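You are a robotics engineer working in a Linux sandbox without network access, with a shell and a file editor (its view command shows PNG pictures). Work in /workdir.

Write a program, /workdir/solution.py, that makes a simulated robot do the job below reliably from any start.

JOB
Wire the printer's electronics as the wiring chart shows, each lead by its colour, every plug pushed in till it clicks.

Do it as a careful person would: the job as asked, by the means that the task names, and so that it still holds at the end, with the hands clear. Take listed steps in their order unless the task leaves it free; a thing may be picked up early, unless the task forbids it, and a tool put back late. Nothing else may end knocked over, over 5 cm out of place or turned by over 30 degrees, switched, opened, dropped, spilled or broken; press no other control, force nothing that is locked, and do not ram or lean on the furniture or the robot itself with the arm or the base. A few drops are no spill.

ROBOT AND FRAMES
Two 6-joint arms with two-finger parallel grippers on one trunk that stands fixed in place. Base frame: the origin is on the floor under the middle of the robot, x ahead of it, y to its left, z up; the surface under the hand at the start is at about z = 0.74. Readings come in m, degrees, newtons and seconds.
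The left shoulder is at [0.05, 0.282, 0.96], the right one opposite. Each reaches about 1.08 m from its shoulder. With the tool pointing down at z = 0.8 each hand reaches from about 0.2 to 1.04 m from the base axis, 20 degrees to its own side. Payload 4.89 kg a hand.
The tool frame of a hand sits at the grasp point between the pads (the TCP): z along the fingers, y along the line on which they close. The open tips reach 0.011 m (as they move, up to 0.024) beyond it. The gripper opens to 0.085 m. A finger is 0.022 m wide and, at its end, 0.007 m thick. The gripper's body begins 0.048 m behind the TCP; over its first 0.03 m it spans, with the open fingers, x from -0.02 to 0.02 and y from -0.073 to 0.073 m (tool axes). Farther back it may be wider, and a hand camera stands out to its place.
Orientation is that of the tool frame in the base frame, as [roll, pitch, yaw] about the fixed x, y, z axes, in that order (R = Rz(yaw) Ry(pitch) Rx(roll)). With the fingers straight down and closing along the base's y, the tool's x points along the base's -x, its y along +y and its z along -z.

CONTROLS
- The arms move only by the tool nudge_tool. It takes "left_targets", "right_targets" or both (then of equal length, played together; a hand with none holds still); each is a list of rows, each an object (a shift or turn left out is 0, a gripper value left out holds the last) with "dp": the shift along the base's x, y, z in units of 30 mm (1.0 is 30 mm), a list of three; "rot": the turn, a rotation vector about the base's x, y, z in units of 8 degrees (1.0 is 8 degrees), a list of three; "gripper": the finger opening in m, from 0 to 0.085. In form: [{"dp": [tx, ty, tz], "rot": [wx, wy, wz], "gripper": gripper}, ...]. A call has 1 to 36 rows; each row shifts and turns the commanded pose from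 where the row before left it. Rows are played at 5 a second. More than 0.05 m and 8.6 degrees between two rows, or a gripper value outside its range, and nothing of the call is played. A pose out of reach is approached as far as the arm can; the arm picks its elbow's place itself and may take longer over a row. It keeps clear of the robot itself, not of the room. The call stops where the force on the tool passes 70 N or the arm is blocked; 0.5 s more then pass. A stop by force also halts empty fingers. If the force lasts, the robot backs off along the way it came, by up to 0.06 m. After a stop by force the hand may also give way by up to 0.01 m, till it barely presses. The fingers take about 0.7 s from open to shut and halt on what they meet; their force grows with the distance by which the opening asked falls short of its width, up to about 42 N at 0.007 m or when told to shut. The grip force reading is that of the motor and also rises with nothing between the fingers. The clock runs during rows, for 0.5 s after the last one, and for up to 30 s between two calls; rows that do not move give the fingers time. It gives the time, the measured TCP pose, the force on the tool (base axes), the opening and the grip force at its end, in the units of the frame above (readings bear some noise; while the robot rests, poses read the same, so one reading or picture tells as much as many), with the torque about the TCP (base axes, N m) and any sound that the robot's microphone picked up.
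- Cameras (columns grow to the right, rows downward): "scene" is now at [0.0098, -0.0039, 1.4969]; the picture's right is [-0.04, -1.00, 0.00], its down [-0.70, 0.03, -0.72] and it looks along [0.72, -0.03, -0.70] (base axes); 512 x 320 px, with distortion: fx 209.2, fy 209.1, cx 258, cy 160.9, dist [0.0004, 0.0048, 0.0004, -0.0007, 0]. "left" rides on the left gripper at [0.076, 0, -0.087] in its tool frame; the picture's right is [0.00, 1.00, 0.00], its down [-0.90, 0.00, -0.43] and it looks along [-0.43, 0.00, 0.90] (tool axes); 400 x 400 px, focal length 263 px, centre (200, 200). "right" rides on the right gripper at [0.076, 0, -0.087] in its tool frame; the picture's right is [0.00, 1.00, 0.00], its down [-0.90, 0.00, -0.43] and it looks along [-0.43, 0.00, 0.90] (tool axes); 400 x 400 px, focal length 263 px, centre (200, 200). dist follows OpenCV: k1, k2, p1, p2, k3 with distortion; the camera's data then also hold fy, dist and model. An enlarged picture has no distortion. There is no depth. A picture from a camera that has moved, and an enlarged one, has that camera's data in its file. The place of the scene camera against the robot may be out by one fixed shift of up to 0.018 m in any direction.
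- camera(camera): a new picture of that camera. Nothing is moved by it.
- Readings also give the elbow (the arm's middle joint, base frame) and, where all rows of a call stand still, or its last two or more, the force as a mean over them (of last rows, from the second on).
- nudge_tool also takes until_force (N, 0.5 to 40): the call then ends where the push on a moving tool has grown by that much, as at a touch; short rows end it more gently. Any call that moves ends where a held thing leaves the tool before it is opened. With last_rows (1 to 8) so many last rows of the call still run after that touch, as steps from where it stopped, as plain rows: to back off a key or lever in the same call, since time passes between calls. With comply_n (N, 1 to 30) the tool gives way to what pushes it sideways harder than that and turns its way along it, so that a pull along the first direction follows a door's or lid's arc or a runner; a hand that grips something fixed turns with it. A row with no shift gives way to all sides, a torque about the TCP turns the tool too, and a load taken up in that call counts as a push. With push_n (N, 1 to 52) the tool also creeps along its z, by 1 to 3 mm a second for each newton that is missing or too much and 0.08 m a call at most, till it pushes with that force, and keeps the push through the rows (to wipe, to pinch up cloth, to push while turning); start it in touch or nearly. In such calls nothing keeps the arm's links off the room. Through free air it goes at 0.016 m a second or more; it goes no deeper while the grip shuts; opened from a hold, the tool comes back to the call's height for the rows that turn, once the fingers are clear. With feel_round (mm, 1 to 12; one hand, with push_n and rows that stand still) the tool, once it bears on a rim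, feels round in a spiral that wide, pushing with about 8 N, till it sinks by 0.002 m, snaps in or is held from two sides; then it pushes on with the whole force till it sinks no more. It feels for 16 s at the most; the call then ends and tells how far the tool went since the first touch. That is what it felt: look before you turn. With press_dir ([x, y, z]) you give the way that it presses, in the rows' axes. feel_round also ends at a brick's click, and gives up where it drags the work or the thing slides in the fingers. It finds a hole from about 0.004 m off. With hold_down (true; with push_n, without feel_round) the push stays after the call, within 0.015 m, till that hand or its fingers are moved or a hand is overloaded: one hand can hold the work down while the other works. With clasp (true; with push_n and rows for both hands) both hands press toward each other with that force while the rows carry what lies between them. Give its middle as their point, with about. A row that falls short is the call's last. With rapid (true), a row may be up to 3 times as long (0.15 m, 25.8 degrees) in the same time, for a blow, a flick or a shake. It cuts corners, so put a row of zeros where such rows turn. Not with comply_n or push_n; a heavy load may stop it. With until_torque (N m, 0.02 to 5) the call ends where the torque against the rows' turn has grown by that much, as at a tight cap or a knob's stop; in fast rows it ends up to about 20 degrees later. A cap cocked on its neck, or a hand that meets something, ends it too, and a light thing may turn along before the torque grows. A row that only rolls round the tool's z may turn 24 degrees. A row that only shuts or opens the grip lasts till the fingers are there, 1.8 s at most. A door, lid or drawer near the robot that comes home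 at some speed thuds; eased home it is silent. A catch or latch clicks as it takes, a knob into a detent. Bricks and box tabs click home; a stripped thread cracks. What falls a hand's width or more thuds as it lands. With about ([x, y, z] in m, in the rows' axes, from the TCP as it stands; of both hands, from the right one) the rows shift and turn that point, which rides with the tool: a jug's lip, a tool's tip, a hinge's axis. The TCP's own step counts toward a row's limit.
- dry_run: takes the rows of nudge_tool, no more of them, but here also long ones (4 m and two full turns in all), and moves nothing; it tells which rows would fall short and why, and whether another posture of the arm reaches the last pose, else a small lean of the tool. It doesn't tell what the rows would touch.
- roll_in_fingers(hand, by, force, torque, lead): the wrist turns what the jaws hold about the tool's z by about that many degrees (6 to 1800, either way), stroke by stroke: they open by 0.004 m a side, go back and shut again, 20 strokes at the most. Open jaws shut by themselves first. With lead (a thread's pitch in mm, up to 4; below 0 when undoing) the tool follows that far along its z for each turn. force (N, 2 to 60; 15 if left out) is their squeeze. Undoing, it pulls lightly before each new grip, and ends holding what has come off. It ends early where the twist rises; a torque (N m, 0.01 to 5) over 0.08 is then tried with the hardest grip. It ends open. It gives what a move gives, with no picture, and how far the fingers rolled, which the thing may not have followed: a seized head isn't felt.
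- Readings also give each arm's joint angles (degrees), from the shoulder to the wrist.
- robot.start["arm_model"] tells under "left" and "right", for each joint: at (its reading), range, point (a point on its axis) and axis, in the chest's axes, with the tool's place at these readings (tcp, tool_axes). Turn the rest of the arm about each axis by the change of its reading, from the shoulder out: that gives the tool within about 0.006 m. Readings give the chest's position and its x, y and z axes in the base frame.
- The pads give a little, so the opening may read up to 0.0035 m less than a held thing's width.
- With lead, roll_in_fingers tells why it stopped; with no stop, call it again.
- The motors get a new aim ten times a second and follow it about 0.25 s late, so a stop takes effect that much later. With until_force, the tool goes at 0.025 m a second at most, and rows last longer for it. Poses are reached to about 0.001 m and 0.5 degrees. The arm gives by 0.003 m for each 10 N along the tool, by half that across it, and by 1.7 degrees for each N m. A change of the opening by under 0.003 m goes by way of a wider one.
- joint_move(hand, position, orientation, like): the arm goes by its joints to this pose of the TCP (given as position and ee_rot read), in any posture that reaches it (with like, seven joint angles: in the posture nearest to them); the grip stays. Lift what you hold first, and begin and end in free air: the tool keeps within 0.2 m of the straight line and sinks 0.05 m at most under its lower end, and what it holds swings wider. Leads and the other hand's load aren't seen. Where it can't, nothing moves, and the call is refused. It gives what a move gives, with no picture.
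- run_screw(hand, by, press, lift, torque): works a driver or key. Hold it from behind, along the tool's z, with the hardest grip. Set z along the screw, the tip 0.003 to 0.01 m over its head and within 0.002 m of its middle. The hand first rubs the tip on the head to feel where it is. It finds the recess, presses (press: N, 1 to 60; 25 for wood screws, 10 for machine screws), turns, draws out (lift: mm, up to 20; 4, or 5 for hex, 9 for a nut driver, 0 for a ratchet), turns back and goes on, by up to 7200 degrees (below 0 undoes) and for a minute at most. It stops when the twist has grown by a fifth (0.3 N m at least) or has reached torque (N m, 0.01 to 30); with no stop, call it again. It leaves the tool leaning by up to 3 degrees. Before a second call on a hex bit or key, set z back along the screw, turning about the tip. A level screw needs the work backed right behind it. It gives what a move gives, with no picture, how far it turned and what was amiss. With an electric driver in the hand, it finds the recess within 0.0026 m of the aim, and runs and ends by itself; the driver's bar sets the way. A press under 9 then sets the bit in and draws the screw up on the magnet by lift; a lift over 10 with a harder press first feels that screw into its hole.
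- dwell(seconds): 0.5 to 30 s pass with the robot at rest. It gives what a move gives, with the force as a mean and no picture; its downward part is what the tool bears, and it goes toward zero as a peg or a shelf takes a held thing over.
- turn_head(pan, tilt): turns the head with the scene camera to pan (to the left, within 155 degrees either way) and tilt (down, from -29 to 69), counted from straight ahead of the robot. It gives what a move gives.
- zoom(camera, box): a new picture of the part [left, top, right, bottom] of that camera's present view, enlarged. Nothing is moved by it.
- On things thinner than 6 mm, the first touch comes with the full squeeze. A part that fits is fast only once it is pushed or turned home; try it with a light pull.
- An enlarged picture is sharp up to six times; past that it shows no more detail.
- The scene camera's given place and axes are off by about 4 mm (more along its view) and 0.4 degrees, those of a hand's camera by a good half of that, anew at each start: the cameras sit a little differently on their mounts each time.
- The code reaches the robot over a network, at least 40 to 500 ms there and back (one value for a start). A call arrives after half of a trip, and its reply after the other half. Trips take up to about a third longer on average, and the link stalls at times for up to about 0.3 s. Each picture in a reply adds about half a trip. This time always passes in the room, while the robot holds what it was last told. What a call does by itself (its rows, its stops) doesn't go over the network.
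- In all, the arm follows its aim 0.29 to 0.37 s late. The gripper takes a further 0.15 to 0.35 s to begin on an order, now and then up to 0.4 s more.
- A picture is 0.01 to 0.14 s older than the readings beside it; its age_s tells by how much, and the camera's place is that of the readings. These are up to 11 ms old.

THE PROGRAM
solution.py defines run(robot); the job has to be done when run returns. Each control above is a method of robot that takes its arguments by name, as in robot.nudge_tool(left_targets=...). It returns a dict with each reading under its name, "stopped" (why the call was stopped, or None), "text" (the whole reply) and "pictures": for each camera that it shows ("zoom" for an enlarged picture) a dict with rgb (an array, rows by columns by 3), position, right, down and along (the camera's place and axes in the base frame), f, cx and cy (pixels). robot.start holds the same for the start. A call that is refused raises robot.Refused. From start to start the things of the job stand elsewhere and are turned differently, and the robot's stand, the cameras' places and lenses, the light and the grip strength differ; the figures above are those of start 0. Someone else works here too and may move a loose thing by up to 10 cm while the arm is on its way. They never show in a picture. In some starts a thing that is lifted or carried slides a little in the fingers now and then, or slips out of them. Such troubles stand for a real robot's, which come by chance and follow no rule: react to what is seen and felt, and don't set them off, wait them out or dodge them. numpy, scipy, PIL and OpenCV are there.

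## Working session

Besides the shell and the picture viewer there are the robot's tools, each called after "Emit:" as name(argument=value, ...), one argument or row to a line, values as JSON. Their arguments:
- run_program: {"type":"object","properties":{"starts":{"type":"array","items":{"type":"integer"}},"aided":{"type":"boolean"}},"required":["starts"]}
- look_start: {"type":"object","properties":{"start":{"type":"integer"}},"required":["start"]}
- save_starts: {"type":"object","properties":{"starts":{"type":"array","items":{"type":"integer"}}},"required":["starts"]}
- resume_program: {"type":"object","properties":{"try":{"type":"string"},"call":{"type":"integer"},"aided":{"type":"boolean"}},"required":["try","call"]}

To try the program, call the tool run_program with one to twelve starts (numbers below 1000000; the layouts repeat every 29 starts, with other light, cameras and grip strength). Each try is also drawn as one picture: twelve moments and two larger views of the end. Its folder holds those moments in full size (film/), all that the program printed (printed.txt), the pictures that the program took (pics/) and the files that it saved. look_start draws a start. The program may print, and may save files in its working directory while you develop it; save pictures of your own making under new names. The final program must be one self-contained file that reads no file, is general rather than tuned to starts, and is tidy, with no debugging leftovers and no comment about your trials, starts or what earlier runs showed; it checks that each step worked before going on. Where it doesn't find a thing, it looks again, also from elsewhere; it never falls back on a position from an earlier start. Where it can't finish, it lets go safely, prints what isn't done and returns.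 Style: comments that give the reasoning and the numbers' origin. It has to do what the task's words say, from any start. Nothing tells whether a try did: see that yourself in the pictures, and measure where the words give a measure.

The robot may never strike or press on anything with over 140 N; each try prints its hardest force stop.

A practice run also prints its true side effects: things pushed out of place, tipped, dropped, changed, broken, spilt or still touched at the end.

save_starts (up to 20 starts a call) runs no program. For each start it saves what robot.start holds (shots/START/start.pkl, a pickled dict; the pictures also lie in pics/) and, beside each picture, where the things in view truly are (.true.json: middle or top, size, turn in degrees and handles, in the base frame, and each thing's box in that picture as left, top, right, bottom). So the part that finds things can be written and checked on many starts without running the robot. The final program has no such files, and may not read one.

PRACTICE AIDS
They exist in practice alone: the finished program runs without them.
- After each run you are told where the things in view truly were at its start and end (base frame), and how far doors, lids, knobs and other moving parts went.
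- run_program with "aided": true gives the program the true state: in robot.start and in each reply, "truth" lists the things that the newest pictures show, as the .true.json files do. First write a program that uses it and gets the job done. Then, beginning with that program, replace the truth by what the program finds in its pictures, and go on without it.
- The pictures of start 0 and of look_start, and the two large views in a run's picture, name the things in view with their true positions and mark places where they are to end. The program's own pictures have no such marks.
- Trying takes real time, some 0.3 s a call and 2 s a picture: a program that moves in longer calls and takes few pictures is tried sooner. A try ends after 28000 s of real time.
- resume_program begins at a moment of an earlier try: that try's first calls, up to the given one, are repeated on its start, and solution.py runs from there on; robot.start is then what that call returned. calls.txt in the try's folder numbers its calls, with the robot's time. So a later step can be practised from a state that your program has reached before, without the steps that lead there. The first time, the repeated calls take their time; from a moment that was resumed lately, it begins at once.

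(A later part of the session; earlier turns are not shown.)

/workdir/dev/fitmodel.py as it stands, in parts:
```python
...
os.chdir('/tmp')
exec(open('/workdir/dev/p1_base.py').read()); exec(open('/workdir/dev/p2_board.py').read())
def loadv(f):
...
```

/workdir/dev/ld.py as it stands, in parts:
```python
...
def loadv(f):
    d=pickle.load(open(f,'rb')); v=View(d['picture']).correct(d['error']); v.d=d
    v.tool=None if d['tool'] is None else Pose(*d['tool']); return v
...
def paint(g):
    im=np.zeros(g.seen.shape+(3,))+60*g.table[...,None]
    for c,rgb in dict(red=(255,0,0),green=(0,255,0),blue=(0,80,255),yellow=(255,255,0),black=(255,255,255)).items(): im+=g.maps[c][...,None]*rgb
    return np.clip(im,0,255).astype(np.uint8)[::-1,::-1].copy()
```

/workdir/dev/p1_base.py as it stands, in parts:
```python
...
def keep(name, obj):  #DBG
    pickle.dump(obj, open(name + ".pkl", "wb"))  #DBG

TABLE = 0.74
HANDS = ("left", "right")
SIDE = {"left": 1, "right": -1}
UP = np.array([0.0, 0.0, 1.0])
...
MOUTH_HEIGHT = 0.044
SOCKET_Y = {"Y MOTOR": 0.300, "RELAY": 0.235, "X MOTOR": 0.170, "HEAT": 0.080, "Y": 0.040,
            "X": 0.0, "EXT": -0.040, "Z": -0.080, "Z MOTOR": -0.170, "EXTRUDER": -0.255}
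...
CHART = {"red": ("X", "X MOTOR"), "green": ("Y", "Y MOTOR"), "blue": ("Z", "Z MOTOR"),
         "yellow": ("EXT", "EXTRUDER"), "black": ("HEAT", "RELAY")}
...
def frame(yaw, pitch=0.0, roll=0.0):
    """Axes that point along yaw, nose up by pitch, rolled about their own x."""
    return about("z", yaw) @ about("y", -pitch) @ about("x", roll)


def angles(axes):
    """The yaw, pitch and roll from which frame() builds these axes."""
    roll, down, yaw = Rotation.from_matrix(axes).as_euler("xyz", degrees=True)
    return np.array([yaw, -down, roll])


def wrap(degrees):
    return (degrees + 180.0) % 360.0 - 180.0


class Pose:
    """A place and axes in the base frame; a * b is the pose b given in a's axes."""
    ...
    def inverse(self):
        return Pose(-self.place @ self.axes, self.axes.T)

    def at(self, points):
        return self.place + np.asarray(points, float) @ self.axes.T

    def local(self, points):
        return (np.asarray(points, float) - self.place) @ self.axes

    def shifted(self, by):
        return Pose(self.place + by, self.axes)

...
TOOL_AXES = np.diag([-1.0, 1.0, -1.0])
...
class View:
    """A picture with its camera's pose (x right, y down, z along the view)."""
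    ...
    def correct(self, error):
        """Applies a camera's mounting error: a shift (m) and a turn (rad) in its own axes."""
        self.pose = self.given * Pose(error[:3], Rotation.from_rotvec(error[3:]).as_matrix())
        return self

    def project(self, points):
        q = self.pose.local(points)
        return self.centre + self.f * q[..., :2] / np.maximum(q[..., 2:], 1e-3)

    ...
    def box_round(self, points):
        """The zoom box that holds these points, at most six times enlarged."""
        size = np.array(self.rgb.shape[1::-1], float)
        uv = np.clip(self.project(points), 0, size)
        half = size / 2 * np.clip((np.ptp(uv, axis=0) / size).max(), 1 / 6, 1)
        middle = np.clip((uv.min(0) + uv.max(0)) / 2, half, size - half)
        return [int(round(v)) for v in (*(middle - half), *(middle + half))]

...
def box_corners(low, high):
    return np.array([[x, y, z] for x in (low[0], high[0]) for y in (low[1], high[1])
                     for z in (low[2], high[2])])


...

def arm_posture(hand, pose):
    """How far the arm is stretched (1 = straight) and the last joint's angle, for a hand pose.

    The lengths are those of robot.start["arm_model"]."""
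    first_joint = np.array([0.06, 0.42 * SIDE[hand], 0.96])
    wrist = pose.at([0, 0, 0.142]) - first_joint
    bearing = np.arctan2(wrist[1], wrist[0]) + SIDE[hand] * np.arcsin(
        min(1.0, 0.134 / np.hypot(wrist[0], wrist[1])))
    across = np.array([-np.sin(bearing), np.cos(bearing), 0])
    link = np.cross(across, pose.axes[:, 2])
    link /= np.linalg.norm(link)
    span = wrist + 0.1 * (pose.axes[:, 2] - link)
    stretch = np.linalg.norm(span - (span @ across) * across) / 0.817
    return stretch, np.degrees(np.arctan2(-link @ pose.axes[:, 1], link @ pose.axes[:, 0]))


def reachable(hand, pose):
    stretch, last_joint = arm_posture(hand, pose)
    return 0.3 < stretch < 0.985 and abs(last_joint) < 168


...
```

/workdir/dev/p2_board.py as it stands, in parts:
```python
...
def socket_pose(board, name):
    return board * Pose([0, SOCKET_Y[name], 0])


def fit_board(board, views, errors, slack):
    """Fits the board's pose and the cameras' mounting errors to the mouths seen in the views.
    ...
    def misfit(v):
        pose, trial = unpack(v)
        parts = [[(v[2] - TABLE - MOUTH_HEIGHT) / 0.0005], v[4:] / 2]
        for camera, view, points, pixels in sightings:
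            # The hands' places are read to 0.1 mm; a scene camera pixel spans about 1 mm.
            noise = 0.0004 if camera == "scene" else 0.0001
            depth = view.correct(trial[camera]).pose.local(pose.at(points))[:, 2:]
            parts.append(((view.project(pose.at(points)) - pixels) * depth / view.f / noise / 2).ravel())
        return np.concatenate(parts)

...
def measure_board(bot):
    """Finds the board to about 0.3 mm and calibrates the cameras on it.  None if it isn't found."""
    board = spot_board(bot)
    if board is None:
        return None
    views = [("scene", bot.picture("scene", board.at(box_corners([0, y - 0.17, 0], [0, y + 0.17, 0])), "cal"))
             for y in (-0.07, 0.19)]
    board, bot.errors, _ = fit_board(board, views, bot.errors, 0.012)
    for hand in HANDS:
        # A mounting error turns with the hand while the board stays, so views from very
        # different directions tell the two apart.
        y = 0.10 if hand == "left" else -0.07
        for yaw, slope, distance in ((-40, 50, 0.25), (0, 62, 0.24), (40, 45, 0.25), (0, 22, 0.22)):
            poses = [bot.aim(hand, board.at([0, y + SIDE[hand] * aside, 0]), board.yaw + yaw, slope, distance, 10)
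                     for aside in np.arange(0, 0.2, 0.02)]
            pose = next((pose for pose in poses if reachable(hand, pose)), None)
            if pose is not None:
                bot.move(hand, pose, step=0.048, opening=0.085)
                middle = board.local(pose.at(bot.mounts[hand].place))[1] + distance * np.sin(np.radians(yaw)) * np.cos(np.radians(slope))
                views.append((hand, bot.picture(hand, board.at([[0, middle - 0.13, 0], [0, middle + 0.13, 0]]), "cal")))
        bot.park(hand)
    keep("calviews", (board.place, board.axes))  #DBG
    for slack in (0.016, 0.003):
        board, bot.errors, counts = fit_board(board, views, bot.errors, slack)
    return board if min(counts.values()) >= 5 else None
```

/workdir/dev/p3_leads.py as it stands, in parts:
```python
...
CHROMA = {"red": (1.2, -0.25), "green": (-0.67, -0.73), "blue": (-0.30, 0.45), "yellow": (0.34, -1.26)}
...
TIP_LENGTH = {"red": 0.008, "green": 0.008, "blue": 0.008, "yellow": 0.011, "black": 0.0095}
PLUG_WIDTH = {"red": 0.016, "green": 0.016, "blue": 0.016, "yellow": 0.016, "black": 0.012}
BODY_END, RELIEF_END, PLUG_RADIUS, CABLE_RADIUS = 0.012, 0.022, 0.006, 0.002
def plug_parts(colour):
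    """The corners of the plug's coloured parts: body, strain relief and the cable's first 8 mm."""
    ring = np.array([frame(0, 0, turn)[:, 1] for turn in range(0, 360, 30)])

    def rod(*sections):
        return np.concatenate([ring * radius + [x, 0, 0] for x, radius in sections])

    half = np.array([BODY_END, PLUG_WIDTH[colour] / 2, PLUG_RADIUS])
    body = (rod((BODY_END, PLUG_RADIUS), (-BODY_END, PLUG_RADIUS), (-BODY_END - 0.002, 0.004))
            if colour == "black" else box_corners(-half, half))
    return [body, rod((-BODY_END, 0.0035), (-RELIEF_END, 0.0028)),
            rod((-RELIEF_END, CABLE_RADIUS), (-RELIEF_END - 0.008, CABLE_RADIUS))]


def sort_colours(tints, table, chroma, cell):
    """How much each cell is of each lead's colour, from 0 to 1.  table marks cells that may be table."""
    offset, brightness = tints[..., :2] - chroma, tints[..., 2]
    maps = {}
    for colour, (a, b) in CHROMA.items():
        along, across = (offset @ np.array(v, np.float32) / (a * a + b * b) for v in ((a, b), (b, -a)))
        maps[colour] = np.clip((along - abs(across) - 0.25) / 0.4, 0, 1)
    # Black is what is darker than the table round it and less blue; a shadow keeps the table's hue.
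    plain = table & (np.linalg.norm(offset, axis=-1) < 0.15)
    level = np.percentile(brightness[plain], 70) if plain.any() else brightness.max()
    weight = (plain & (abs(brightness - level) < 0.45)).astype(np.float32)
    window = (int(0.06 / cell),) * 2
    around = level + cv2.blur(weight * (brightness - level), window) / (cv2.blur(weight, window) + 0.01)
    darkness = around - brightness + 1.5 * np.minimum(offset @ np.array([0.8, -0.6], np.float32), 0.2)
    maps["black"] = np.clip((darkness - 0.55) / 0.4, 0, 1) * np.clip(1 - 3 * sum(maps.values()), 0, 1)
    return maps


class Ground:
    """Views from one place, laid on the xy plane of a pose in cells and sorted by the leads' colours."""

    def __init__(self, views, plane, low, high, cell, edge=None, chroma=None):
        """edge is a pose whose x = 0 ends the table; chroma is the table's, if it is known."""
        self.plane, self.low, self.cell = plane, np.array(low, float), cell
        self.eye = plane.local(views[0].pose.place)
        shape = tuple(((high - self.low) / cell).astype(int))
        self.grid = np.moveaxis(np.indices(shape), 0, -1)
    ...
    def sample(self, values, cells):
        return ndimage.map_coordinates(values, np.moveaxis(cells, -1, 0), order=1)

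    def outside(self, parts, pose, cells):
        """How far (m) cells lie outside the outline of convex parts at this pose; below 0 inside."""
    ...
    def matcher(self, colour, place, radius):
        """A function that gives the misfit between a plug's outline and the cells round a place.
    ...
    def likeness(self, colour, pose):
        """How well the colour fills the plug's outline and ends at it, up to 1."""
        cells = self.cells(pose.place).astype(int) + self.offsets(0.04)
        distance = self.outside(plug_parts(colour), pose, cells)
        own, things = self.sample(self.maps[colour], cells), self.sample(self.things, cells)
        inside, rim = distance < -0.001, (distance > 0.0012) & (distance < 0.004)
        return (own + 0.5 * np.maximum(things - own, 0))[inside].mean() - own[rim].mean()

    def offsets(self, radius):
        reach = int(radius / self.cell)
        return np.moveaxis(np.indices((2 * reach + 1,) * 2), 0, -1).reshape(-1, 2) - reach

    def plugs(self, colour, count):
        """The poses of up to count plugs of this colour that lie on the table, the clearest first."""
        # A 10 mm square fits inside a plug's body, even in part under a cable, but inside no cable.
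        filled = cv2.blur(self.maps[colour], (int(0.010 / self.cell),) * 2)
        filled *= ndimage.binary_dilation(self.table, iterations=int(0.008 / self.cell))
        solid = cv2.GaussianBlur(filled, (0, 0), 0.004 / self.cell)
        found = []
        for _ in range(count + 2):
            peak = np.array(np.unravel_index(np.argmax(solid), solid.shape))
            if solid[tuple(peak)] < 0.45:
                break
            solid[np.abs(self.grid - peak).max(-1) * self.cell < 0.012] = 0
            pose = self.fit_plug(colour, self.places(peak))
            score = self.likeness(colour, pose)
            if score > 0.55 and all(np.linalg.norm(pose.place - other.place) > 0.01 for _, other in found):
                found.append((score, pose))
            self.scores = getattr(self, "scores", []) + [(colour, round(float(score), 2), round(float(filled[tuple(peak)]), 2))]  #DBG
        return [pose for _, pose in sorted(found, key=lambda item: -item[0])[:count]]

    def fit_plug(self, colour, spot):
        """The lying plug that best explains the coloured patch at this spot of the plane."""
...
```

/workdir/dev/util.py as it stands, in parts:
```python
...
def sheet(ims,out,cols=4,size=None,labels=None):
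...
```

View /tmp/s.png

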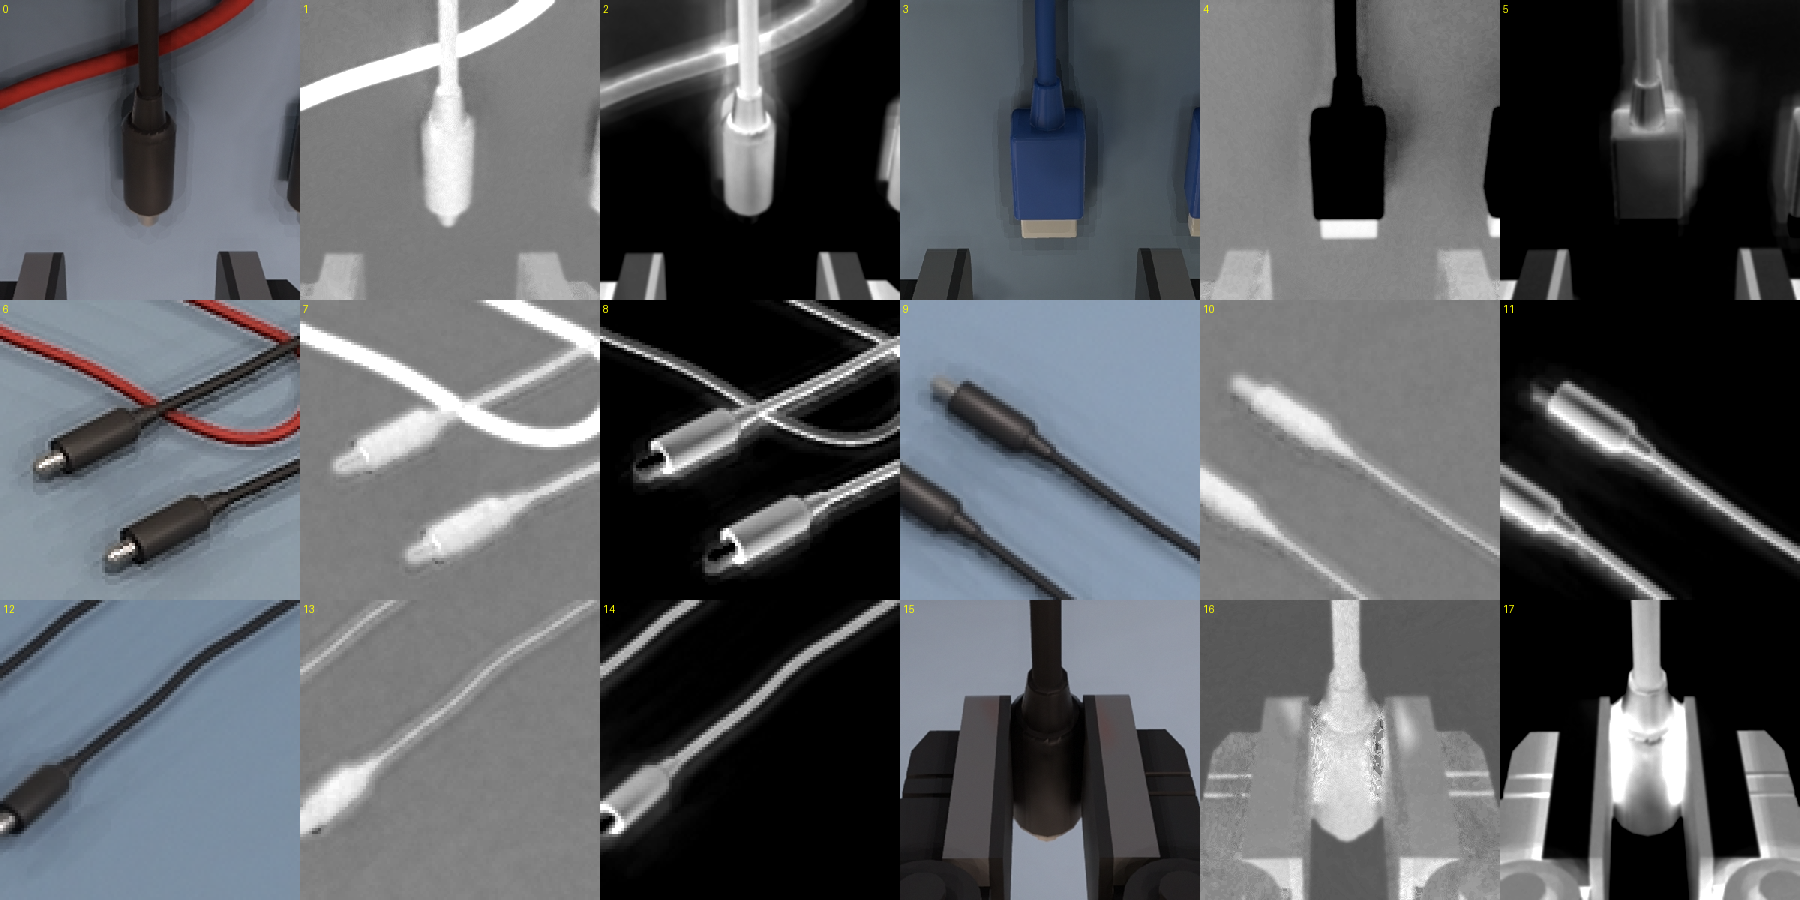

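```bash
cd /workdir/dev; python3 - <<'E'
s=open('p1_base.py').read()
i=s.index('def arm_posture'); 
s=s[:i]+'''# From the hand's TCP: its camera, and its fingertips at openings up to 0.03 m.
CAMERA_PLACE = np.array([-0.0757, 0.0, 0.0870])
FINGERTIP = 0.0242
REST = {"dp": [0, 0, 0]}


def arm_posture(hand, pose):
    """How far the arm is stretched (1 = straight), the last joint's angle and the forearm's end.

    The lengths are those of robot.start["arm_model"]."""
    first_joint = np.array([0.06, 0.42 * SIDE[hand], 0.96])
    wrist = pose.at([0, 0, 0.142]) - first_joint
    bearing = np.arctan2(wrist[1], wrist[0]) + SIDE[hand] * np.arcsin(
        min(1.0, 0.134 / np.hypot(wrist[0], wrist[1])))
    across = np.array([-np.sin(bearing), np.cos(bearing), 0])
    link = np.cross(across, pose.axes[:, 2])
    link /= np.linalg.norm(link)
    span = wrist + 0.1 * (pose.axes[:, 2] - link)
    span -= (span @ across) * across
    last_joint = np.degrees(np.arctan2(-link @ pose.axes[:, 1], link @ pose.axes[:, 0]))
    return np.linalg.norm(span) / 0.817, last_joint, first_joint + span


def way_between(hand, begin, goal, step):
    """Poses on the straight line to the goal, at most step (m) and 8 degrees apart."""
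    first = angles(begin.axes)
    change = wrap(angles(goal.axes) - first)
    # The last joint ends at 175 degrees either way, so it may have to go the long way round.
    joint_change = arm_posture(hand, goal)[1] - arm_posture(hand, begin)[1]
    change[0] += 360 * round((joint_change - change[0]) / 360)
    shift = goal.place - begin.place
    turn = np.hypot(abs(change[0]) + abs(change[2]) / 2, np.hypot(change[1], change[2]))
    count = max(1, int(np.ceil(max(np.linalg.norm(shift) / step, turn / 8))))
    return [Pose(begin.place + shift * part, frame(*(first + change * part)))
            for part in np.arange(1, count + 1) / count]


def row_between(begin, goal, gain=1.0):
    """The row for nudge_tool, whose units are 30 mm and 8 degrees."""
    turn = Rotation.from_matrix(goal.axes @ begin.axes.T).as_rotvec(degrees=True)
    return {"dp": list(gain * (goal.place - begin.place) / 0.03), "rot": list(gain * turn / 8)}


class Robot:
    """The robot's controls in terms of poses, with the latest readings."""

    # Out of the scene camera's view and the other arm's way; a wall stands on the left.
    HOME = {"left": Pose([0.46, 0.36, 1.2]), "right": Pose([0.46, -0.46, 1.2])}

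    def __init__(self, robot):
        self.robot = robot
        self.readings = dict(robot.start)
        self.sounds = []
        self.wall = np.inf
        self.errors = {camera: np.zeros(6) for camera in ("scene", *HANDS)}
        self.whole = {camera: View(p) for camera, p in robot.start["pictures"].items()}
        self.mounts = {hand: Pose(CAMERA_PLACE, self.pose(hand).axes.T @ self.whole[hand].given.axes)
                       for hand in HANDS}
        self.offsets = {hand: [self.whole[hand].given.place - self.pose(hand).at(CAMERA_PLACE)] for hand in HANDS}
        self.count = 0  #DBG

    def pose(self, hand):
        tool = Rotation.from_euler("xyz", self.readings[hand + "_ee_rot"], degrees=True)
        return Pose(self.readings[hand + "_position"], tool.as_matrix() @ TOOL_AXES)

    def opening(self, hand):
        return self.readings[hand + "_opening"]

    def force(self, hand):
        return np.array(self.readings[hand + "_wrist_force"])

    def reaches(self, hand, pose):
        stretch, last_joint, forearm = arm_posture(hand, pose)
        return 0.35 < stretch < 0.98 and abs(last_joint) < 170 and forearm[1] < self.wall - 0.07

    def note(self, reply):
        self.count += 1  #DBG
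        self.readings.update(reply)
        self.sounds += [line[6:].strip() for line in reply["text"].splitlines() if line.startswith("heard:")]
        return reply

    def play(self, hand, rows, **options):
        """Plays rows, 36 to a call.  Returns why it stopped early, or None."""
        for first in range(0, len(rows), 36):
            reply = self.note(self.robot.nudge_tool(**{hand + "_targets": rows[first:first + 36]}, **options))
            log("   #%d t=%.1f" % (self.count, reply["t"]), hand, len(rows), self.pose(hand), "F", self.force(hand), "open", self.opening(hand), options or "", [l[:150] for l in reply["text"].split("\\n") if not l.startswith(("left_", "right_", "t:", "chest", "head", "left j", "right j"))] or "")  #DBG
            if reply["stopped"]:
                return reply["stopped"]
        return None

    def move(self, hand, *goals, step=0.045, opening=None, **options):
        """Moves through the goal poses on straight lines.  Returns whether it got there."""
        poses = [self.pose(hand)]
        for goal in goals:
            poses += way_between(hand, poses[-1], goal, step)
        rows = [row_between(a, b) for a, b in zip(poses, poses[1:])]
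        if opening is not None:
            rows[0]["gripper"] = opening
        # The row of rest lets the arm, which follows 0.35 s late, stand still before a picture.
        stopped = self.play(hand, rows + [REST], **options)
        return not stopped and np.linalg.norm(goals[-1].place - self.pose(hand).place) < 0.008

    def settle(self, hand, goal, axes=np.eye(3), tolerance=0.0005):
        """Works off what is left of the way to the goal along the given axes (rows).

        The arm follows in steps of about 1 mm, so the later corrections are damped."""
        for gain in (1.0, 0.7, 0.6, 0.6, 0.5):
            now = self.pose(hand)
            turn = Rotation.from_matrix(goal.axes @ now.axes.T).magnitude()
            if np.abs(axes @ (goal.place - now.place)).max() < tolerance and turn < np.radians(0.7):
                break
            self.play(hand, [row_between(now, goal, gain)])

    def grip(self, hand, opening):
        """Sets the fingers and waits for them; they may take 0.75 s to begin."""
        self.play(hand, [{"gripper": opening}, REST, REST])
        return self.opening(hand)

    def picture(self, camera, points, tag=""):
        """An enlarged picture of the part of the camera's view that holds these points."""
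        whole = self.whole[camera]
        if camera != "scene":
            whole.given = self.pose(camera) * self.mounts[camera]
        box = whole.correct(self.errors[camera]).box_round(points)
        reply = self.note(self.robot.zoom(camera=camera, box=box))
        view = View(reply["pictures"]["zoom"])
        if camera != "scene":
            # A hand camera's given place lies a steady millimetre or so off the tool's reading.
            self.offsets[camera].append(view.given.place - whole.given.place)
            view.given = view.given.shifted(-np.median(self.offsets[camera], 0))
            finger = self.pose(camera).at([-0.012, 0, -FINGERTIP - 0.001])
            view.free_rows = max(0, int(view.correct(self.errors[camera]).project(finger)[1]))
        log("   #%d picture" % self.count, camera, tag, box, list(reply) if self.count < 5 else "")  #DBG
        keep("v%04d_%s" % (self.count, tag), dict(picture={**reply["pictures"]["zoom"], "position": view.given.place}, free_rows=view.free_rows, camera=camera, error=self.errors[camera], tool=None if camera == "scene" else (self.pose(camera).place, self.pose(camera).axes), truth=reply.get("truth")))  #DBG
        return view.correct(self.errors[camera])

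    def aim(self, hand, target, yaw, slope, distance, lead=0.0):
        """The hand pose whose camera sees target from that distance, looking down by slope.

        lead turns the fingers away from the target, so that they cover less of its surroundings."""
        camera = self.mounts[hand]
        camera_slope = np.degrees(np.arcsin(-camera.axes[2, 2]))
        axes = frame(yaw, camera_slope - slope + lead)
        return Pose(target - distance * frame(yaw, -slope)[:, 0] - axes @ camera.place, axes)

    def park(self, hand):
        """Lifts the hand clear of the leads and takes it home."""
        now = self.pose(hand)
        if np.linalg.norm(now.place - self.HOME[hand].place) > 0.05:
            self.move(hand, now.shifted(UP * max(0, TABLE + 0.13 - now.place[2])), self.HOME[hand])
'''
open('p1_base.py','w').write(s)
s=open('p2_board.py').read()
s=s.replace("if reachable(hand, pose)","if bot.reaches(hand, pose)").replace("step=0.048, ","")
s=s.replace("""    board, bot.errors, _ = fit_board(board, views, bot.errors, 0.012)
""","""    board, bot.errors, _ = fit_board(board, views, bot.errors, 0.012)
    bot.wall = board.place[1] + 0.72
""")
s=s.replace("(v[2] - TABLE - MOUTH_HEIGHT) / 0.0005","(v[2] - TABLE - MOUTH_HEIGHT) / 0.001")
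open('p2_board.py','w').write(s)
s=open('p3_leads.py').read()
a=s.index("    half = np.array([BODY_END"); b=s.index("    return [body,")
s=s[:a]+'''    if colour == "black":
        body = rod((BODY_END, 0.0055), (0.0115, PLUG_RADIUS), (-0.0105, PLUG_RADIUS), (-0.0125, 0.004))
    else:
        body = np.concatenate([box_corners([-0.0115, -0.008, -0.005], [BODY_END, 0.008, 0.005]),
                               box_corners([-0.0105, -0.008, -PLUG_RADIUS], [0.011, 0.008, PLUG_RADIUS])])
'''+s[b:]
s=s.replace("rod((-BODY_END, 0.0035), (-RELIEF_END, 0.0028))","rod((-0.011, 0.0035), (-RELIEF_END, 0.0027))")
a=s.index("def sort_colours"); b=s.index("class Ground")
s=s[:a]+'''def ramp(values, low, high):
    return np.clip((values - low) / (high - low), 0, 1)


def sort_colours(tints, table, chroma, cell):
    """How much each cell is of each lead's colour, from 0 to 1.  table marks cells that may be table."""
    offset, brightness = tints[..., :2] - chroma, tints[..., 2]
    maps = {}
    for colour, (a, b) in CHROMA.items():
        along, across = (offset @ np.array(v, np.float32) / (a * a + b * b) for v in ((a, b), (b, -a)))
        maps[colour] = ramp(along - abs(across), 0.3, 0.7)
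    # Black is darker than the table round it and about 0.2 warmer; a shadow keeps the table's hue.
    plain = table & (np.linalg.norm(offset, axis=-1) < 0.12)
    level = np.percentile(brightness[plain], 70) if plain.any() else brightness.max()
    weight = (plain & (abs(brightness - level) < 0.45)).astype(np.float32)
    window = (int(0.06 / cell),) * 2
    around = level + cv2.blur(weight * (brightness - level), window) / (cv2.blur(weight, window) + 0.01)
    darkness, warmth = around - brightness, offset @ np.array([0.8, -0.6], np.float32)
    coloured = cv2.dilate(ramp(np.linalg.norm(offset, axis=-1), 0.35, 0.45), np.ones((3, 3)))
    maps["black"] = (ramp(darkness, 0.25, 0.5) * np.maximum(ramp(warmth, 0.04, 0.12), ramp(darkness, 1.4, 1.8))
                     * (1 - coloured))
    return maps


'''+s[b:]
s=s.replace("""            solid[np.abs(self.grid - peak).max(-1) * self.cell < 0.012] = 0
            pose = self.fit_plug(colour, self.places(peak))
            score = self.likeness(colour, pose)
""","""            pose = self.fit_plug(colour, self.places(peak))
            score = self.likeness(colour, pose)
            solid[np.linalg.norm(self.grid - peak, axis=-1) * self.cell < (0.019 if score > 0.7 else 0.01)] = 0
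""")
s+='''
    def clutter(self, pose, low, high, parts):
        """The area (mm2) that other things than these parts cover in a rectangle on the table."""
        x, y = np.meshgrid(*(np.arange(a, b, 0.001) for a, b in zip(low, high)))
        points = pose.at(np.stack([x, y, 0 * x], -1).reshape(-1, 3))
        cells = (self.plane.local(points)[:, :2] - self.low) / self.cell
        return self.sample(self.things, cells)[self.outside(parts, pose, cells) > 0.002].sum()

    def covered(self, colour, pose):
        """The area (mm2) of other colours on a plug's body."""
        cells = self.cells(pose.place).astype(int) + self.offsets(0.03)
        cells = cells[self.outside(plug_parts(colour)[:1], pose, cells) < -0.001]
        other = self.sample(self.things, cells) - self.sample(self.maps[colour], cells)
        return np.maximum(other, 0).sum() * (self.cell * 1000) ** 2

    def follow(self, colour, start, yaw, length):
        """Points 8 mm apart along a cable from start on, by a beam search that bridges crossings."""
        stride = 0.008 / self.cell
        own = cv2.GaussianBlur(self.maps[colour], (0, 0), 0.001 / self.cell)
        worth = np.maximum(own, 0.35 * self.things) * self.table - 0.4
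        turns = np.radians(np.arange(-35, 36, 5))
        paths, headings, scores = self.cells(start)[None, None], np.radians([yaw - self.plane.yaw]), np.zeros(1)
        best = (0.0, paths[0])
        for _ in range(int(length / 0.008)):
            headings = (headings[:, None] + turns).ravel()
            scores = (scores[:, None] - 0.5 * turns ** 2).ravel()
            paths = np.repeat(paths, len(turns), 0)
            steps = stride * np.stack([np.cos(headings), np.sin(headings)], -1)
            scores += np.mean([self.sample(worth, paths[:, -1] + part * steps) for part in (0.33, 0.67, 1)], 0)
            paths = np.concatenate([paths, (paths[:, -1] + steps)[:, None]], 1)
            order = np.argsort(-scores)
            _, distinct = np.unique(np.round(paths[order, -1]), axis=0, return_index=True)
            kept = order[np.sort(distinct)[:60]]
            paths, headings, scores = paths[kept], headings[kept], scores[kept]
            if scores[0] > best[0]:
                best = scores[0], paths[0]
        return self.places(best[1])

    def cable_at(self, colour, spot):
        """The pose of the cable where it passes within 8 mm of a spot, along it as the spot is; or None."""
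        for radius in (0.012, 0.010):
            cells = self.cells(spot.place).astype(int) + self.offsets(radius)
            points = self.places(cells[self.sample(self.maps[colour], cells) > 0.5])
            points = points[np.linalg.norm(points - spot.place, axis=1) < radius]
            if len(points) * self.cell ** 2 < 40e-6:
                return None
            spread, axes = np.linalg.eigh(np.cov(points[:, :2].T))
            along = axes[:, 1] * np.sign(axes[:, 1] @ spot.axes[:2, 0])
            spot = Pose(points.mean(0), frame(np.degrees(np.arctan2(along[1], along[0]))))
        # A strip 4 mm wide has a standard deviation of 1.2 mm across it.
        return spot if spread[0] < 0.002 ** 2 else None
'''
open('p3_leads.py','w').write(s)
s=open('ld.py').read()
s=s.replace("v.d=d\n","v.d=d; v.free_rows=d.get('free_rows',len(v.rgb))\n")
open('ld.py','w').write(s)
E
cat > p4_plan.py <<'E'


# ---------------------------------------------------------------- planning

CABLE_LENGTH = 0.36     # Between the strain reliefs.
CARRY_HEIGHT = 0.064    # Of a carried plug's axis: its underside clears the sockets, 0.056 high.
PLUG_PLAY, CABLE_PLAY = 0.008, 0.009    # By how much the fingers open wider than what they take.
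TILTS = (20, 10, 30, 0)                 # Fingers that lean forward reach farther and see the plug better.
CABLE_PIECE = [box_corners([-0.02, -0.003, -0.002], [0.02, 0.003, 0.002])]


def hand_points(opening):
    """Points on the outside of a hand and its wrist, as measured in pictures of it."""
    half = opening / 2
    # Height above the fingertips, half the extent along x, half the extent along y.
    sections = [(0.0, 0.011, half + 0.007), (0.009, 0.011, half + 0.014), (0.022, 0.011, half + 0.014),
                (0.036, 0.013, half + 0.014), (0.041, 0.014, half + 0.024), (0.046, 0.014, half + 0.032),
                (0.054, 0.015, half + 0.037), (0.062, 0.016, half + 0.041), (0.075, 0.017, half + 0.049),
                (0.092, 0.018, half + 0.058), (0.11, 0.054, 0.045), (0.2, 0.06, 0.06), (0.32, 0.07, 0.07)]
    points = [[x * i, y * j, z] for z, x, y in sections for i in (-1, 0, 1) for j in (-1, -0.6, 0, 0.6, 1)]
    camera = box_corners([-0.1, -0.02, 0.108], [-0.062, 0.02, 0.141])
    return np.concatenate([points, camera]) - FINGERTIP * UP


def grasp_pose(thing, tilt, radius):
    """The hand pose that takes a thing of this radius, the fingers' lowest corner 0.8 mm over the table.

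    The pads sit 2 mm back, so that they stay behind the front of a plug's body."""
    tips = [-0.002, 0, 0.0008 - radius + 0.011 * abs(np.sin(np.radians(tilt)))]
    return thing * Pose(tips, frame(0, tilt)) * Pose(FINGERTIP * UP)


def look_pose(grasp, tilt):
    """Above the grasp, high enough for the camera to see all the plug behind the fingers."""
    return grasp.shifted(UP * max(0.055, 0.09 - 0.00175 * tilt))


def trail(chain, goals):
    """Where a cable's far end comes to lie, and its heading, when its near end is led to the goals.

    The cable is taken as a chain of stiff links, each of which follows the one before it."""
    lengths = np.linalg.norm(np.diff(chain, axis=0), axis=1)
    points = np.repeat(chain[:, None], len(goals), 1)
    for part in np.linspace(0, 1, 25)[1:]:
        points[0] = chain[0] + part * (goals - chain[0])
        for i, length in enumerate(lengths):
            link = points[i + 1] - points[i]
            points[i + 1] = points[i] + link * length / np.linalg.norm(link, axis=1, keepdims=True)
    return points[-1], np.degrees(np.arctan2(link[:, 1], link[:, 0]))


@dataclass
class Step:
    """Something to do with a lead.

    "insert" takes a plug to the socket named by goal, "shift" lays it down at the pose goal, and
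    "tow" pinches the cable at spot and draws it to the pose goal, so that the plug follows."""
    kind: str
    cost: float
    colour: str
    plug: Pose
    hand: str
    tilt: float
    goal: object
    spot: Pose = None


class Planner:
    """Knows the board and what is plugged in, and chooses the next step from a view of the table."""

    def __init__(self, bot, board):
        self.bot, self.board = bot, board
        self.table = board.shifted(-MOUTH_HEIGHT * UP)
        self.plugged = set()
        self.failures = []

    def open_sockets(self, colour):
        return [name for name in CHART[colour] if name not in self.plugged]

    def failed(self, kind, colour, place):
        """How often a step of this kind went wrong at this place."""
        return sum(k == kind and c == colour and np.linalg.norm(p - place) < 0.012 for k, c, p in self.failures)

    def hits(self, pose, opening):
        """Whether a hand at this pose comes within 3 mm of the board or of what is on or behind it."""
        boxes = [([0.005, -0.35, -1], [0.12, 0.35, 0.021]),     # The plywood.
                 ([0.02, -0.35, -1], [0.12, 0.35, 0.095]),      # The motors and circuit boards.
                 ([0.10, -0.70, -1], [0.40, 0.70, 0.28])]       # The chart.
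        boxes += [([0, y - 0.013, 0.02], [0.03, y + 0.013, 0.057]) for y in SOCKET_Y.values()]
        boxes += [([-0.045, SOCKET_Y[name] - 0.008, 0.036], [0, SOCKET_Y[name] + 0.008, 0.05])
                  for name in self.plugged]
        low, high = np.array(boxes).transpose(1, 0, 2)
        points = (self.table.inverse() * pose).at(hand_points(opening))[:, None]
        return np.any(np.all((points > low - 0.003) & (points < high + 0.003), -1))

    def can_take(self, hand, thing, tilt, radius, opening):
        grasp = grasp_pose(thing, tilt, radius)
        return (self.bot.reaches(hand, grasp) and self.bot.reaches(hand, look_pose(grasp, tilt))
                and not self.hits(grasp, opening))

    def grasps(self, colour, plug):
        """The hands and tilts with which a plug can be taken."""
        return [(hand, tilt) for hand in HANDS for tilt in TILTS
                if self.can_take(hand, plug, tilt, PLUG_RADIUS, PLUG_WIDTH[colour] + PLUG_PLAY)]

    def hindrance(self, ground, colour, plug):
        """The area (mm2) of other things on a plug and where the fingers come down beside it."""
        reach = (PLUG_WIDTH[colour] + PLUG_PLAY) / 2 + 0.008
        return (ground.clutter(plug, [-0.014, -reach], [0.008, reach], plug_parts(colour))
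                + ground.covered(colour, plug))

    def approach(self, colour, name):
        """A plug's poses on the way into a socket: where it is inspected over bare table, then nearer."""
        other = [SOCKET_Y[n] - SOCKET_Y[name] for n in CHART[colour] if n != name and n in self.plugged]
        mouth, up = socket_pose(self.board, name), CARRY_HEIGHT - MOUTH_HEIGHT
        # With the other end plugged in, staying nearer to it keeps the cable slack.
        return [mouth * Pose([-0.135, 0.3 * sum(other), up]), mouth * Pose([-0.065, 0, 0.7 * up]),
                mouth * Pose([-BODY_END - TIP_LENGTH[colour] - 0.012, 0, 0]), mouth * Pose([-BODY_END, 0, 0])]

    def carry_cost(self, hand, tilt, plug, stops):
        """The effort of carrying a plug through these poses; infinite where the arm can't."""
        lifted = plug.shifted(UP * (CARRY_HEIGHT - PLUG_RADIUS))
        poses = [grasp_pose(stop, tilt, PLUG_RADIUS) for stop in (lifted, *stops)]
        if not all(self.bot.reaches(hand, pose) for pose in poses[::-1]):
            return np.inf
        postures = np.array([arm_posture(hand, pose)[:2] for pose in
                             poses + way_between(hand, poses[0], poses[1], 0.1)[::3]])
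        if postures[:, 0].max() > 0.98:
            return np.inf
        return (np.linalg.norm(stops[-1].place - plug.place) + abs(postures[1, 1] - postures[0, 1]) / 900
                + 4 * max(0, postures[:, 0].max() - 0.93) + abs(tilt - TILTS[0]) / 100)

    def insertions(self, colour, plug):
        steps = [Step("insert", self.carry_cost(hand, tilt, plug, self.approach(colour, name)),
                      colour, plug, hand, tilt, name)
                 for hand, tilt in self.grasps(colour, plug) for name in self.open_sockets(colour)]
        return [step for step in steps if np.isfinite(step.cost)]

    def slack(self, colour, points, length):
        """How much of this length of cable is to spare between its plugged end and these points."""
        for name in set(CHART[colour]) & self.plugged:
            anchor = socket_pose(self.board, name).at([-BODY_END - RELIEF_END - 0.03, 0, -0.02])
            return length - 0.05 - np.linalg.norm(points - anchor, axis=-1)
        return np.full(np.shape(points)[:-1], 1.0)

    def room(self, ground, colour, plug, cable):
        """A function for the cost of leaving a plug at places: 0 in the open, up to 2 among other things."""
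        own = np.zeros(ground.seen.shape, np.uint8)
        cv2.circle(own, tuple(int(v) for v in ground.cells(plug.place)[::-1]), int(0.024 / ground.cell), 1, -1)
        cv2.polylines(own, [ground.cells(cable)[:, ::-1].astype(np.int32)], False, 1, int(0.012 / ground.cell))
        taken = (ground.things - own * ground.maps[colour] > 0.6) | ~ground.table
        clearance = ndimage.distance_transform_edt(~ndimage.binary_opening(taken, np.ones((2, 2)))) * ground.cell

        def cost(places):
            x, y, _ = np.moveaxis(self.table.local(places), -1, 0)
            free = ground.sample(clearance, (ground.plane.local(places)[..., :2] - ground.low) / ground.cell)
            # Within 0.1 m of the board its plugs hinder the hand; the table ends 0.48 m before it.
            return (2 * ramp(-free, -0.045, -0.01) + 4 * ramp(x, -0.11, -0.03)
                    + 4 * ramp(-x, 0.33, 0.42) + 4 * ramp(abs(y - 0.03), 0.3, 0.45))

        return cost

    def shifts(self, ground, colour, plug, cable):
        """The best way to lay a plug down where a hand can take it to its socket, as a list."""
        grasps = self.grasps(colour, plug)
        room = self.room(ground, colour, plug, cable[:12])
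        places = self.table.at([[x, y, PLUG_RADIUS] for x in np.arange(-0.33, -0.1, 0.02)
                                for y in np.arange(-0.3, 0.35, 0.02)])
        costs = room(places) + 2 * np.linalg.norm(places - plug.place, axis=1)
        costs[self.slack(colour, places, CABLE_LENGTH - 0.04) < 0] = np.inf
        steps = []
        for i in np.argsort(costs)[:60:3] if grasps else []:
            if not np.isfinite(costs[i]) or (steps and costs[i] > min(step.cost for step in steps)):
                break
            for yaw in (0, 50, -50, 100, -100):
                goal = Pose(places[i], frame(self.board.yaw + yaw))
                if self.slack(colour, goal.at([-RELIEF_END - 0.03, 0, 0]), CABLE_LENGTH - 0.05) < 0:
                    continue
                stops = [goal.shifted(UP * (CARRY_HEIGHT - PLUG_RADIUS)), goal]
                cost, hand, tilt = min((self.carry_cost(h, t, plug, stops), h, t) for h, t in grasps)
                onward = [step.cost for step in self.insertions(colour, goal)] if np.isfinite(cost) else []
                if onward:
                    steps.append(Step("shift", costs[i] + cost + min(onward), colour, plug, hand, tilt, goal))
        return sorted(steps, key=lambda step: step.cost)[:1]

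    def tows(self, ground, colour, plug, cable):
        """Ways to draw a plug into the open by its cable, one for each place where that can be pinched."""
        opening = 2 * CABLE_RADIUS + CABLE_PLAY
        pulls = np.array([frame(yaw)[:, 0] * distance for yaw in range(0, 360, 15)
                          for distance in (0.05, 0.08, 0.11, 0.15, 0.19, 0.24, 0.3)])
        steps = []
        # The first 30 mm of cable are off the table.
        for i in range(4, len(cable) - 1):
            along = cable[i - 1] - cable[i + 1]
            spots = [Pose(cable[i], frame(np.degrees(np.arctan2(along[1], along[0])) + turn)) for turn in (0, 180)]
            if ground.clutter(spots[0], [-0.015, -0.015], [0.015, 0.015], CABLE_PIECE) > 12:
                continue
            pinches = [(hand, tilt, spot) for tilt in (0, 10, 20) for hand in HANDS for spot in spots
                       if self.can_take(hand, spot, tilt, CABLE_RADIUS, opening)]
            if not pinches:
                continue
            chain = np.concatenate([cable[i:2:-4], plug.at([[-RELIEF_END, 0, 0], [0, 0, 0]])])
            chain[:, 2] = cable[i, 2]
            goals = cable[i] + pulls
            ends, _ = trail(chain, goals)
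            room = self.room(ground, colour, plug, cable[:i + 5])
            costs = (room(ends) + 0.3 * room(goals) + 2 * np.linalg.norm(pulls, axis=1) + 0.02 * i
                     + 2 * ramp(-np.linalg.norm(ends - plug.place, axis=1), -0.04, -0.02)
                     + 1.5 * self.failed("tow", colour, cable[i]))
            costs[(self.slack(colour, goals, CABLE_LENGTH - 0.008 * i) < 0)
                  | (self.table.local(goals)[:, 0] > -0.08)] = np.inf
            for k in np.argsort(costs)[:10]:
                able = [(hand, tilt, spot) for hand, tilt, spot in pinches
                        if self.can_take(hand, spot.shifted(pulls[k]), tilt, CABLE_RADIUS, opening)]
                if able and np.isfinite(costs[k]):
                    hand, tilt, spot = min(able, key=lambda a: a[1] / 50 + abs(wrap(a[2].yaw)) / 900 + arm_posture(
                        a[0], grasp_pose(a[2], a[1], CABLE_RADIUS))[0])
                    steps.append(Step("tow", costs[k] + tilt / 50, colour, plug, hand, tilt,
                                      spot.shifted(pulls[k]), spot))
                    steps[-1].end = ends[k]  #DBG
                    break
        return steps

    def cable_of(self, ground, colour, plug):
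        return ground.follow(colour, plug.at([-RELIEF_END, 0, 0]), plug.yaw + 180, 0.22)

    def step_for(self, ground, colour, plugs):
        """The best step for a lead: straight into a socket if a plug lies free, else a step towards that."""
        steps, trouble = [], []
        for plug in plugs:
            trouble.append(3 * ramp(self.hindrance(ground, colour, plug), 8, 25)
                           + 1.2 * self.failed("take", colour, plug.place))
            for step in self.insertions(colour, plug):
                # The plug nearer the board goes first, so that its cable doesn't cross the other.
                step.cost += (trouble[-1] + 0.6 * self.failed(step.hand, colour, plug.place)
                              - 3 * (self.table.local(plug.place)[0] - max(self.table.local(p.place)[0] for p in plugs)))
                steps.append(step)
        log("  plugs", colour, [self.table.inverse() * p for p in plugs], "trouble", np.round(trouble, 1), "direct", min([s.cost for s in steps], default=None))  #DBG
        for ways, effort, share in ((self.shifts, 1.0, 1), (self.tows, 1.5, 0)):
            if min((step.cost for step in steps), default=np.inf) > effort + 0.5:
                for plug, extra in zip(plugs, trouble):
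                    for step in ways(ground, colour, plug, self.cable_of(ground, colour, plug)):
                        step.cost = effort + 0.4 * step.cost + share * extra
                        steps.append(step)
        return min(steps, key=lambda step: step.cost, default=None)

    def next_step(self, ground):
        """Leads come away from the board first; then those nearest to it go in, before others cover them."""
        begun = [colour for colour in CHART if len(self.open_sockets(colour)) == 1]
        leads = {colour: ground.plugs(colour, len(self.open_sockets(colour)))
                 for colour in CHART if self.open_sockets(colour)}
        setbacks = {colour: sum(c == colour for _, c, _ in self.failures) for colour in leads}
        order = sorted((colour for colour in leads if leads[colour]), key=lambda colour: (
            setbacks[colour] // 4, colour not in begun, -max(self.table.local(p.place)[0] for p in leads[colour])))
        for colour in order:
            for plug in leads[colour]:
                if colour not in begun and setbacks[colour] < 4 and not self.grasps(colour, plug):
                    steps = self.tows(ground, colour, plug, self.cable_of(ground, colour, plug))
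                    if steps:
                        return min(steps, key=lambda step: step.cost)
        for colour in order:
            step = self.step_for(ground, colour, leads[colour])
            if step:
                return step
        return None
E
cat > p5_act.py <<'E'


# ---------------------------------------------------------------- the work

class Wiring(Planner):
    """Carries out the steps, and checks each."""

    def survey(self):
        """The table before the board, as the scene camera sees it in two enlarged pictures."""
        views = [self.bot.picture("scene", self.table.at(box_corners([-0.4, y - 0.25, 0], [0.02, y + 0.25, 0])), "survey")
                 for y in (-0.22, 0.25)]
        return Ground(views, self.table.shifted(CABLE_RADIUS * UP), [-0.47, -0.6], [0.03, 0.62], 0.001, self.table)

    def look(self, step, thing, radius, opening):
        """Brings the hand over a thing, and returns what its camera sees there; None if it can't."""
        grasp = grasp_pose(thing, step.tilt, radius)
        if not self.bot.move(step.hand, look_pose(grasp, step.tilt), opening=opening):
            self.failures.append((step.hand, step.colour, step.plug.place))
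            return None
        view = self.bot.picture(step.hand, thing.at(box_corners([-0.045, -0.045, 0], [0.045, 0.045, 0])), "pre")
        plane = thing.shifted(UP * (CABLE_RADIUS - radius))
        ground = Ground([view], plane, [-0.06, -0.06], [0.06, 0.06], 0.0007, self.table)
        return ground if ground.table.any() else None

    def lower(self, hand, goal, force):
        """Goes down to the goal, the last 14 mm gently.  Returns how far above it something was touched."""
        self.bot.move(hand, goal.shifted(0.014 * UP), step=0.02)
        self.bot.move(hand, goal, step=0.003, until_force=force)
        return self.bot.pose(hand).place[2] - goal.place[2]

    def take_plug(self, step):
        """Looks closely at a plug and grips it.  Returns its pose in the hand, or None."""
        bot, hand, colour, plug = self.bot, step.hand, step.colour, step.plug
        opening = PLUG_WIDTH[colour] + PLUG_PLAY
        # The lead may have been moved since the survey; a plug found nearby gets a second look.
        for _ in range(3):
            ground = self.look(step, plug, PLUG_RADIUS, opening)
            seen = ground.plugs(colour, 2) if ground else []
            seen = min(seen, key=lambda p: np.linalg.norm(p.place - plug.place), default=None)
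            log("  seen", seen and plug.inverse() * seen, ground and getattr(ground, "scores", None), seen and self.hindrance(ground, colour, seen), self.truly(colour, seen))  #DBG
            if seen is None or not self.can_take(hand, seen, step.tilt, PLUG_RADIUS, opening):
                return None
            moved = np.linalg.norm(seen.place - plug.place) > 0.01 or abs(wrap(seen.yaw - plug.yaw)) > 12
            plug = seen
            if not moved:
                break
        if np.linalg.norm(plug.place - step.plug.place) > 0.02 or (
                self.hindrance(ground, colour, plug) > 25 and not self.failed("take", colour, step.plug.place)):
            return None
        self.chroma = ground.chroma
        if self.lower(hand, grasp_pose(plug, step.tilt, PLUG_RADIUS), 5) > 0.004:
            return None
        width = bot.grip(hand, 0)
        if not -0.0025 < width - PLUG_WIDTH[colour] < 0.0012:
            bot.grip(hand, opening)
            return None
        # The pads centre and align the plug; the table has kept it level and at its height.
        now = bot.pose(hand)
        held = now.inverse() * plug
        return Pose(held.place * [1, 0, 1], frame(0, -angles(now.axes)[1]))

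    def inspect(self, hand, colour, held, direction):
        """Fits the plug in the hand's own picture: how far (m) it lies along direction, and its pitch.

        Returns None if the plug isn't there."""
        plug = self.bot.pose(hand) * held
        view = self.bot.picture(hand, plug.at(box_corners([-0.03, -0.012, -0.012], [0.025, 0.012, 0.012])), "held")
        view.free_rows = len(view.rgb)
        half = PLUG_WIDTH[colour] / 2 - 0.001
        ground = Ground([view], plug, [-0.05, -half], [0.05, half], 0.0004, chroma=self.chroma)
        misfit = ground.matcher(colour, plug.place, 0.05)

        def errors(v):
            return misfit(plug * Pose(np.array(direction) * v[0] / 1000, frame(0, v[1])))

        begin = min(([shift, pitch] for shift in range(-8, 9, 2) for pitch in range(-20, 21, 5)),
                    key=lambda v: np.sum(errors(v) ** 2))
        fit = least_squares(errors, np.array(begin, float), x_scale=[1, 2], ftol=1e-4, max_nfev=20)
        log("  inspect", colour, np.round(fit.x, 2), "area", round(2 * fit.cost * 0.16, 1), self.truly(colour, plug))  #DBG
        self.last_fit = plug, fit.x, direction  #DBG
        keep("f%04d" % self.bot.count, (colour, (plug.place, plug.axes), fit.x, direction, self.chroma))  #DBG
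        return (fit.x[0] / 1000, fit.x[1]) if 2 * fit.cost * ground.cell ** 2 < 100e-6 else None

    def truly(self, colour, pose):  #DBG
        T = self.bot.readings.get("truth")  #DBG
        if not T or pose is None: return ""  #DBG
        out = []  #DBG
        for t in (T["things"] if isinstance(T, dict) else T):  #DBG
            if t["name"] == colour + " plug":  #DBG
                d = pose.local(t["centre"]) + [0.005 - TIP_LENGTH[colour] / 2, 0, 0]  #DBG
                if np.linalg.norm(d) < 0.03: out.append((np.round(d * 1000, 1), round(wrap(t.get("yaw", 0) + 90 - pose.yaw)), t.get("tilt"), t.get("size"), t.get("foot_top_z")))  #DBG
        return "TRUE %s" % out  #DBG

    def holds(self, hand, colour):
        return self.bot.opening(hand) > PLUG_WIDTH[colour] - 0.004

    def lift(self, hand, held):
        """The hand's pose with the plug raised to the height at which it is carried."""
        now = self.bot.pose(hand)
        return now.shifted(UP * max(0, CARRY_HEIGHT - self.table.local(now.at(held.place))[2]))

    def lay_down(self, hand, colour, held, goal):
        there = goal * held.inverse()
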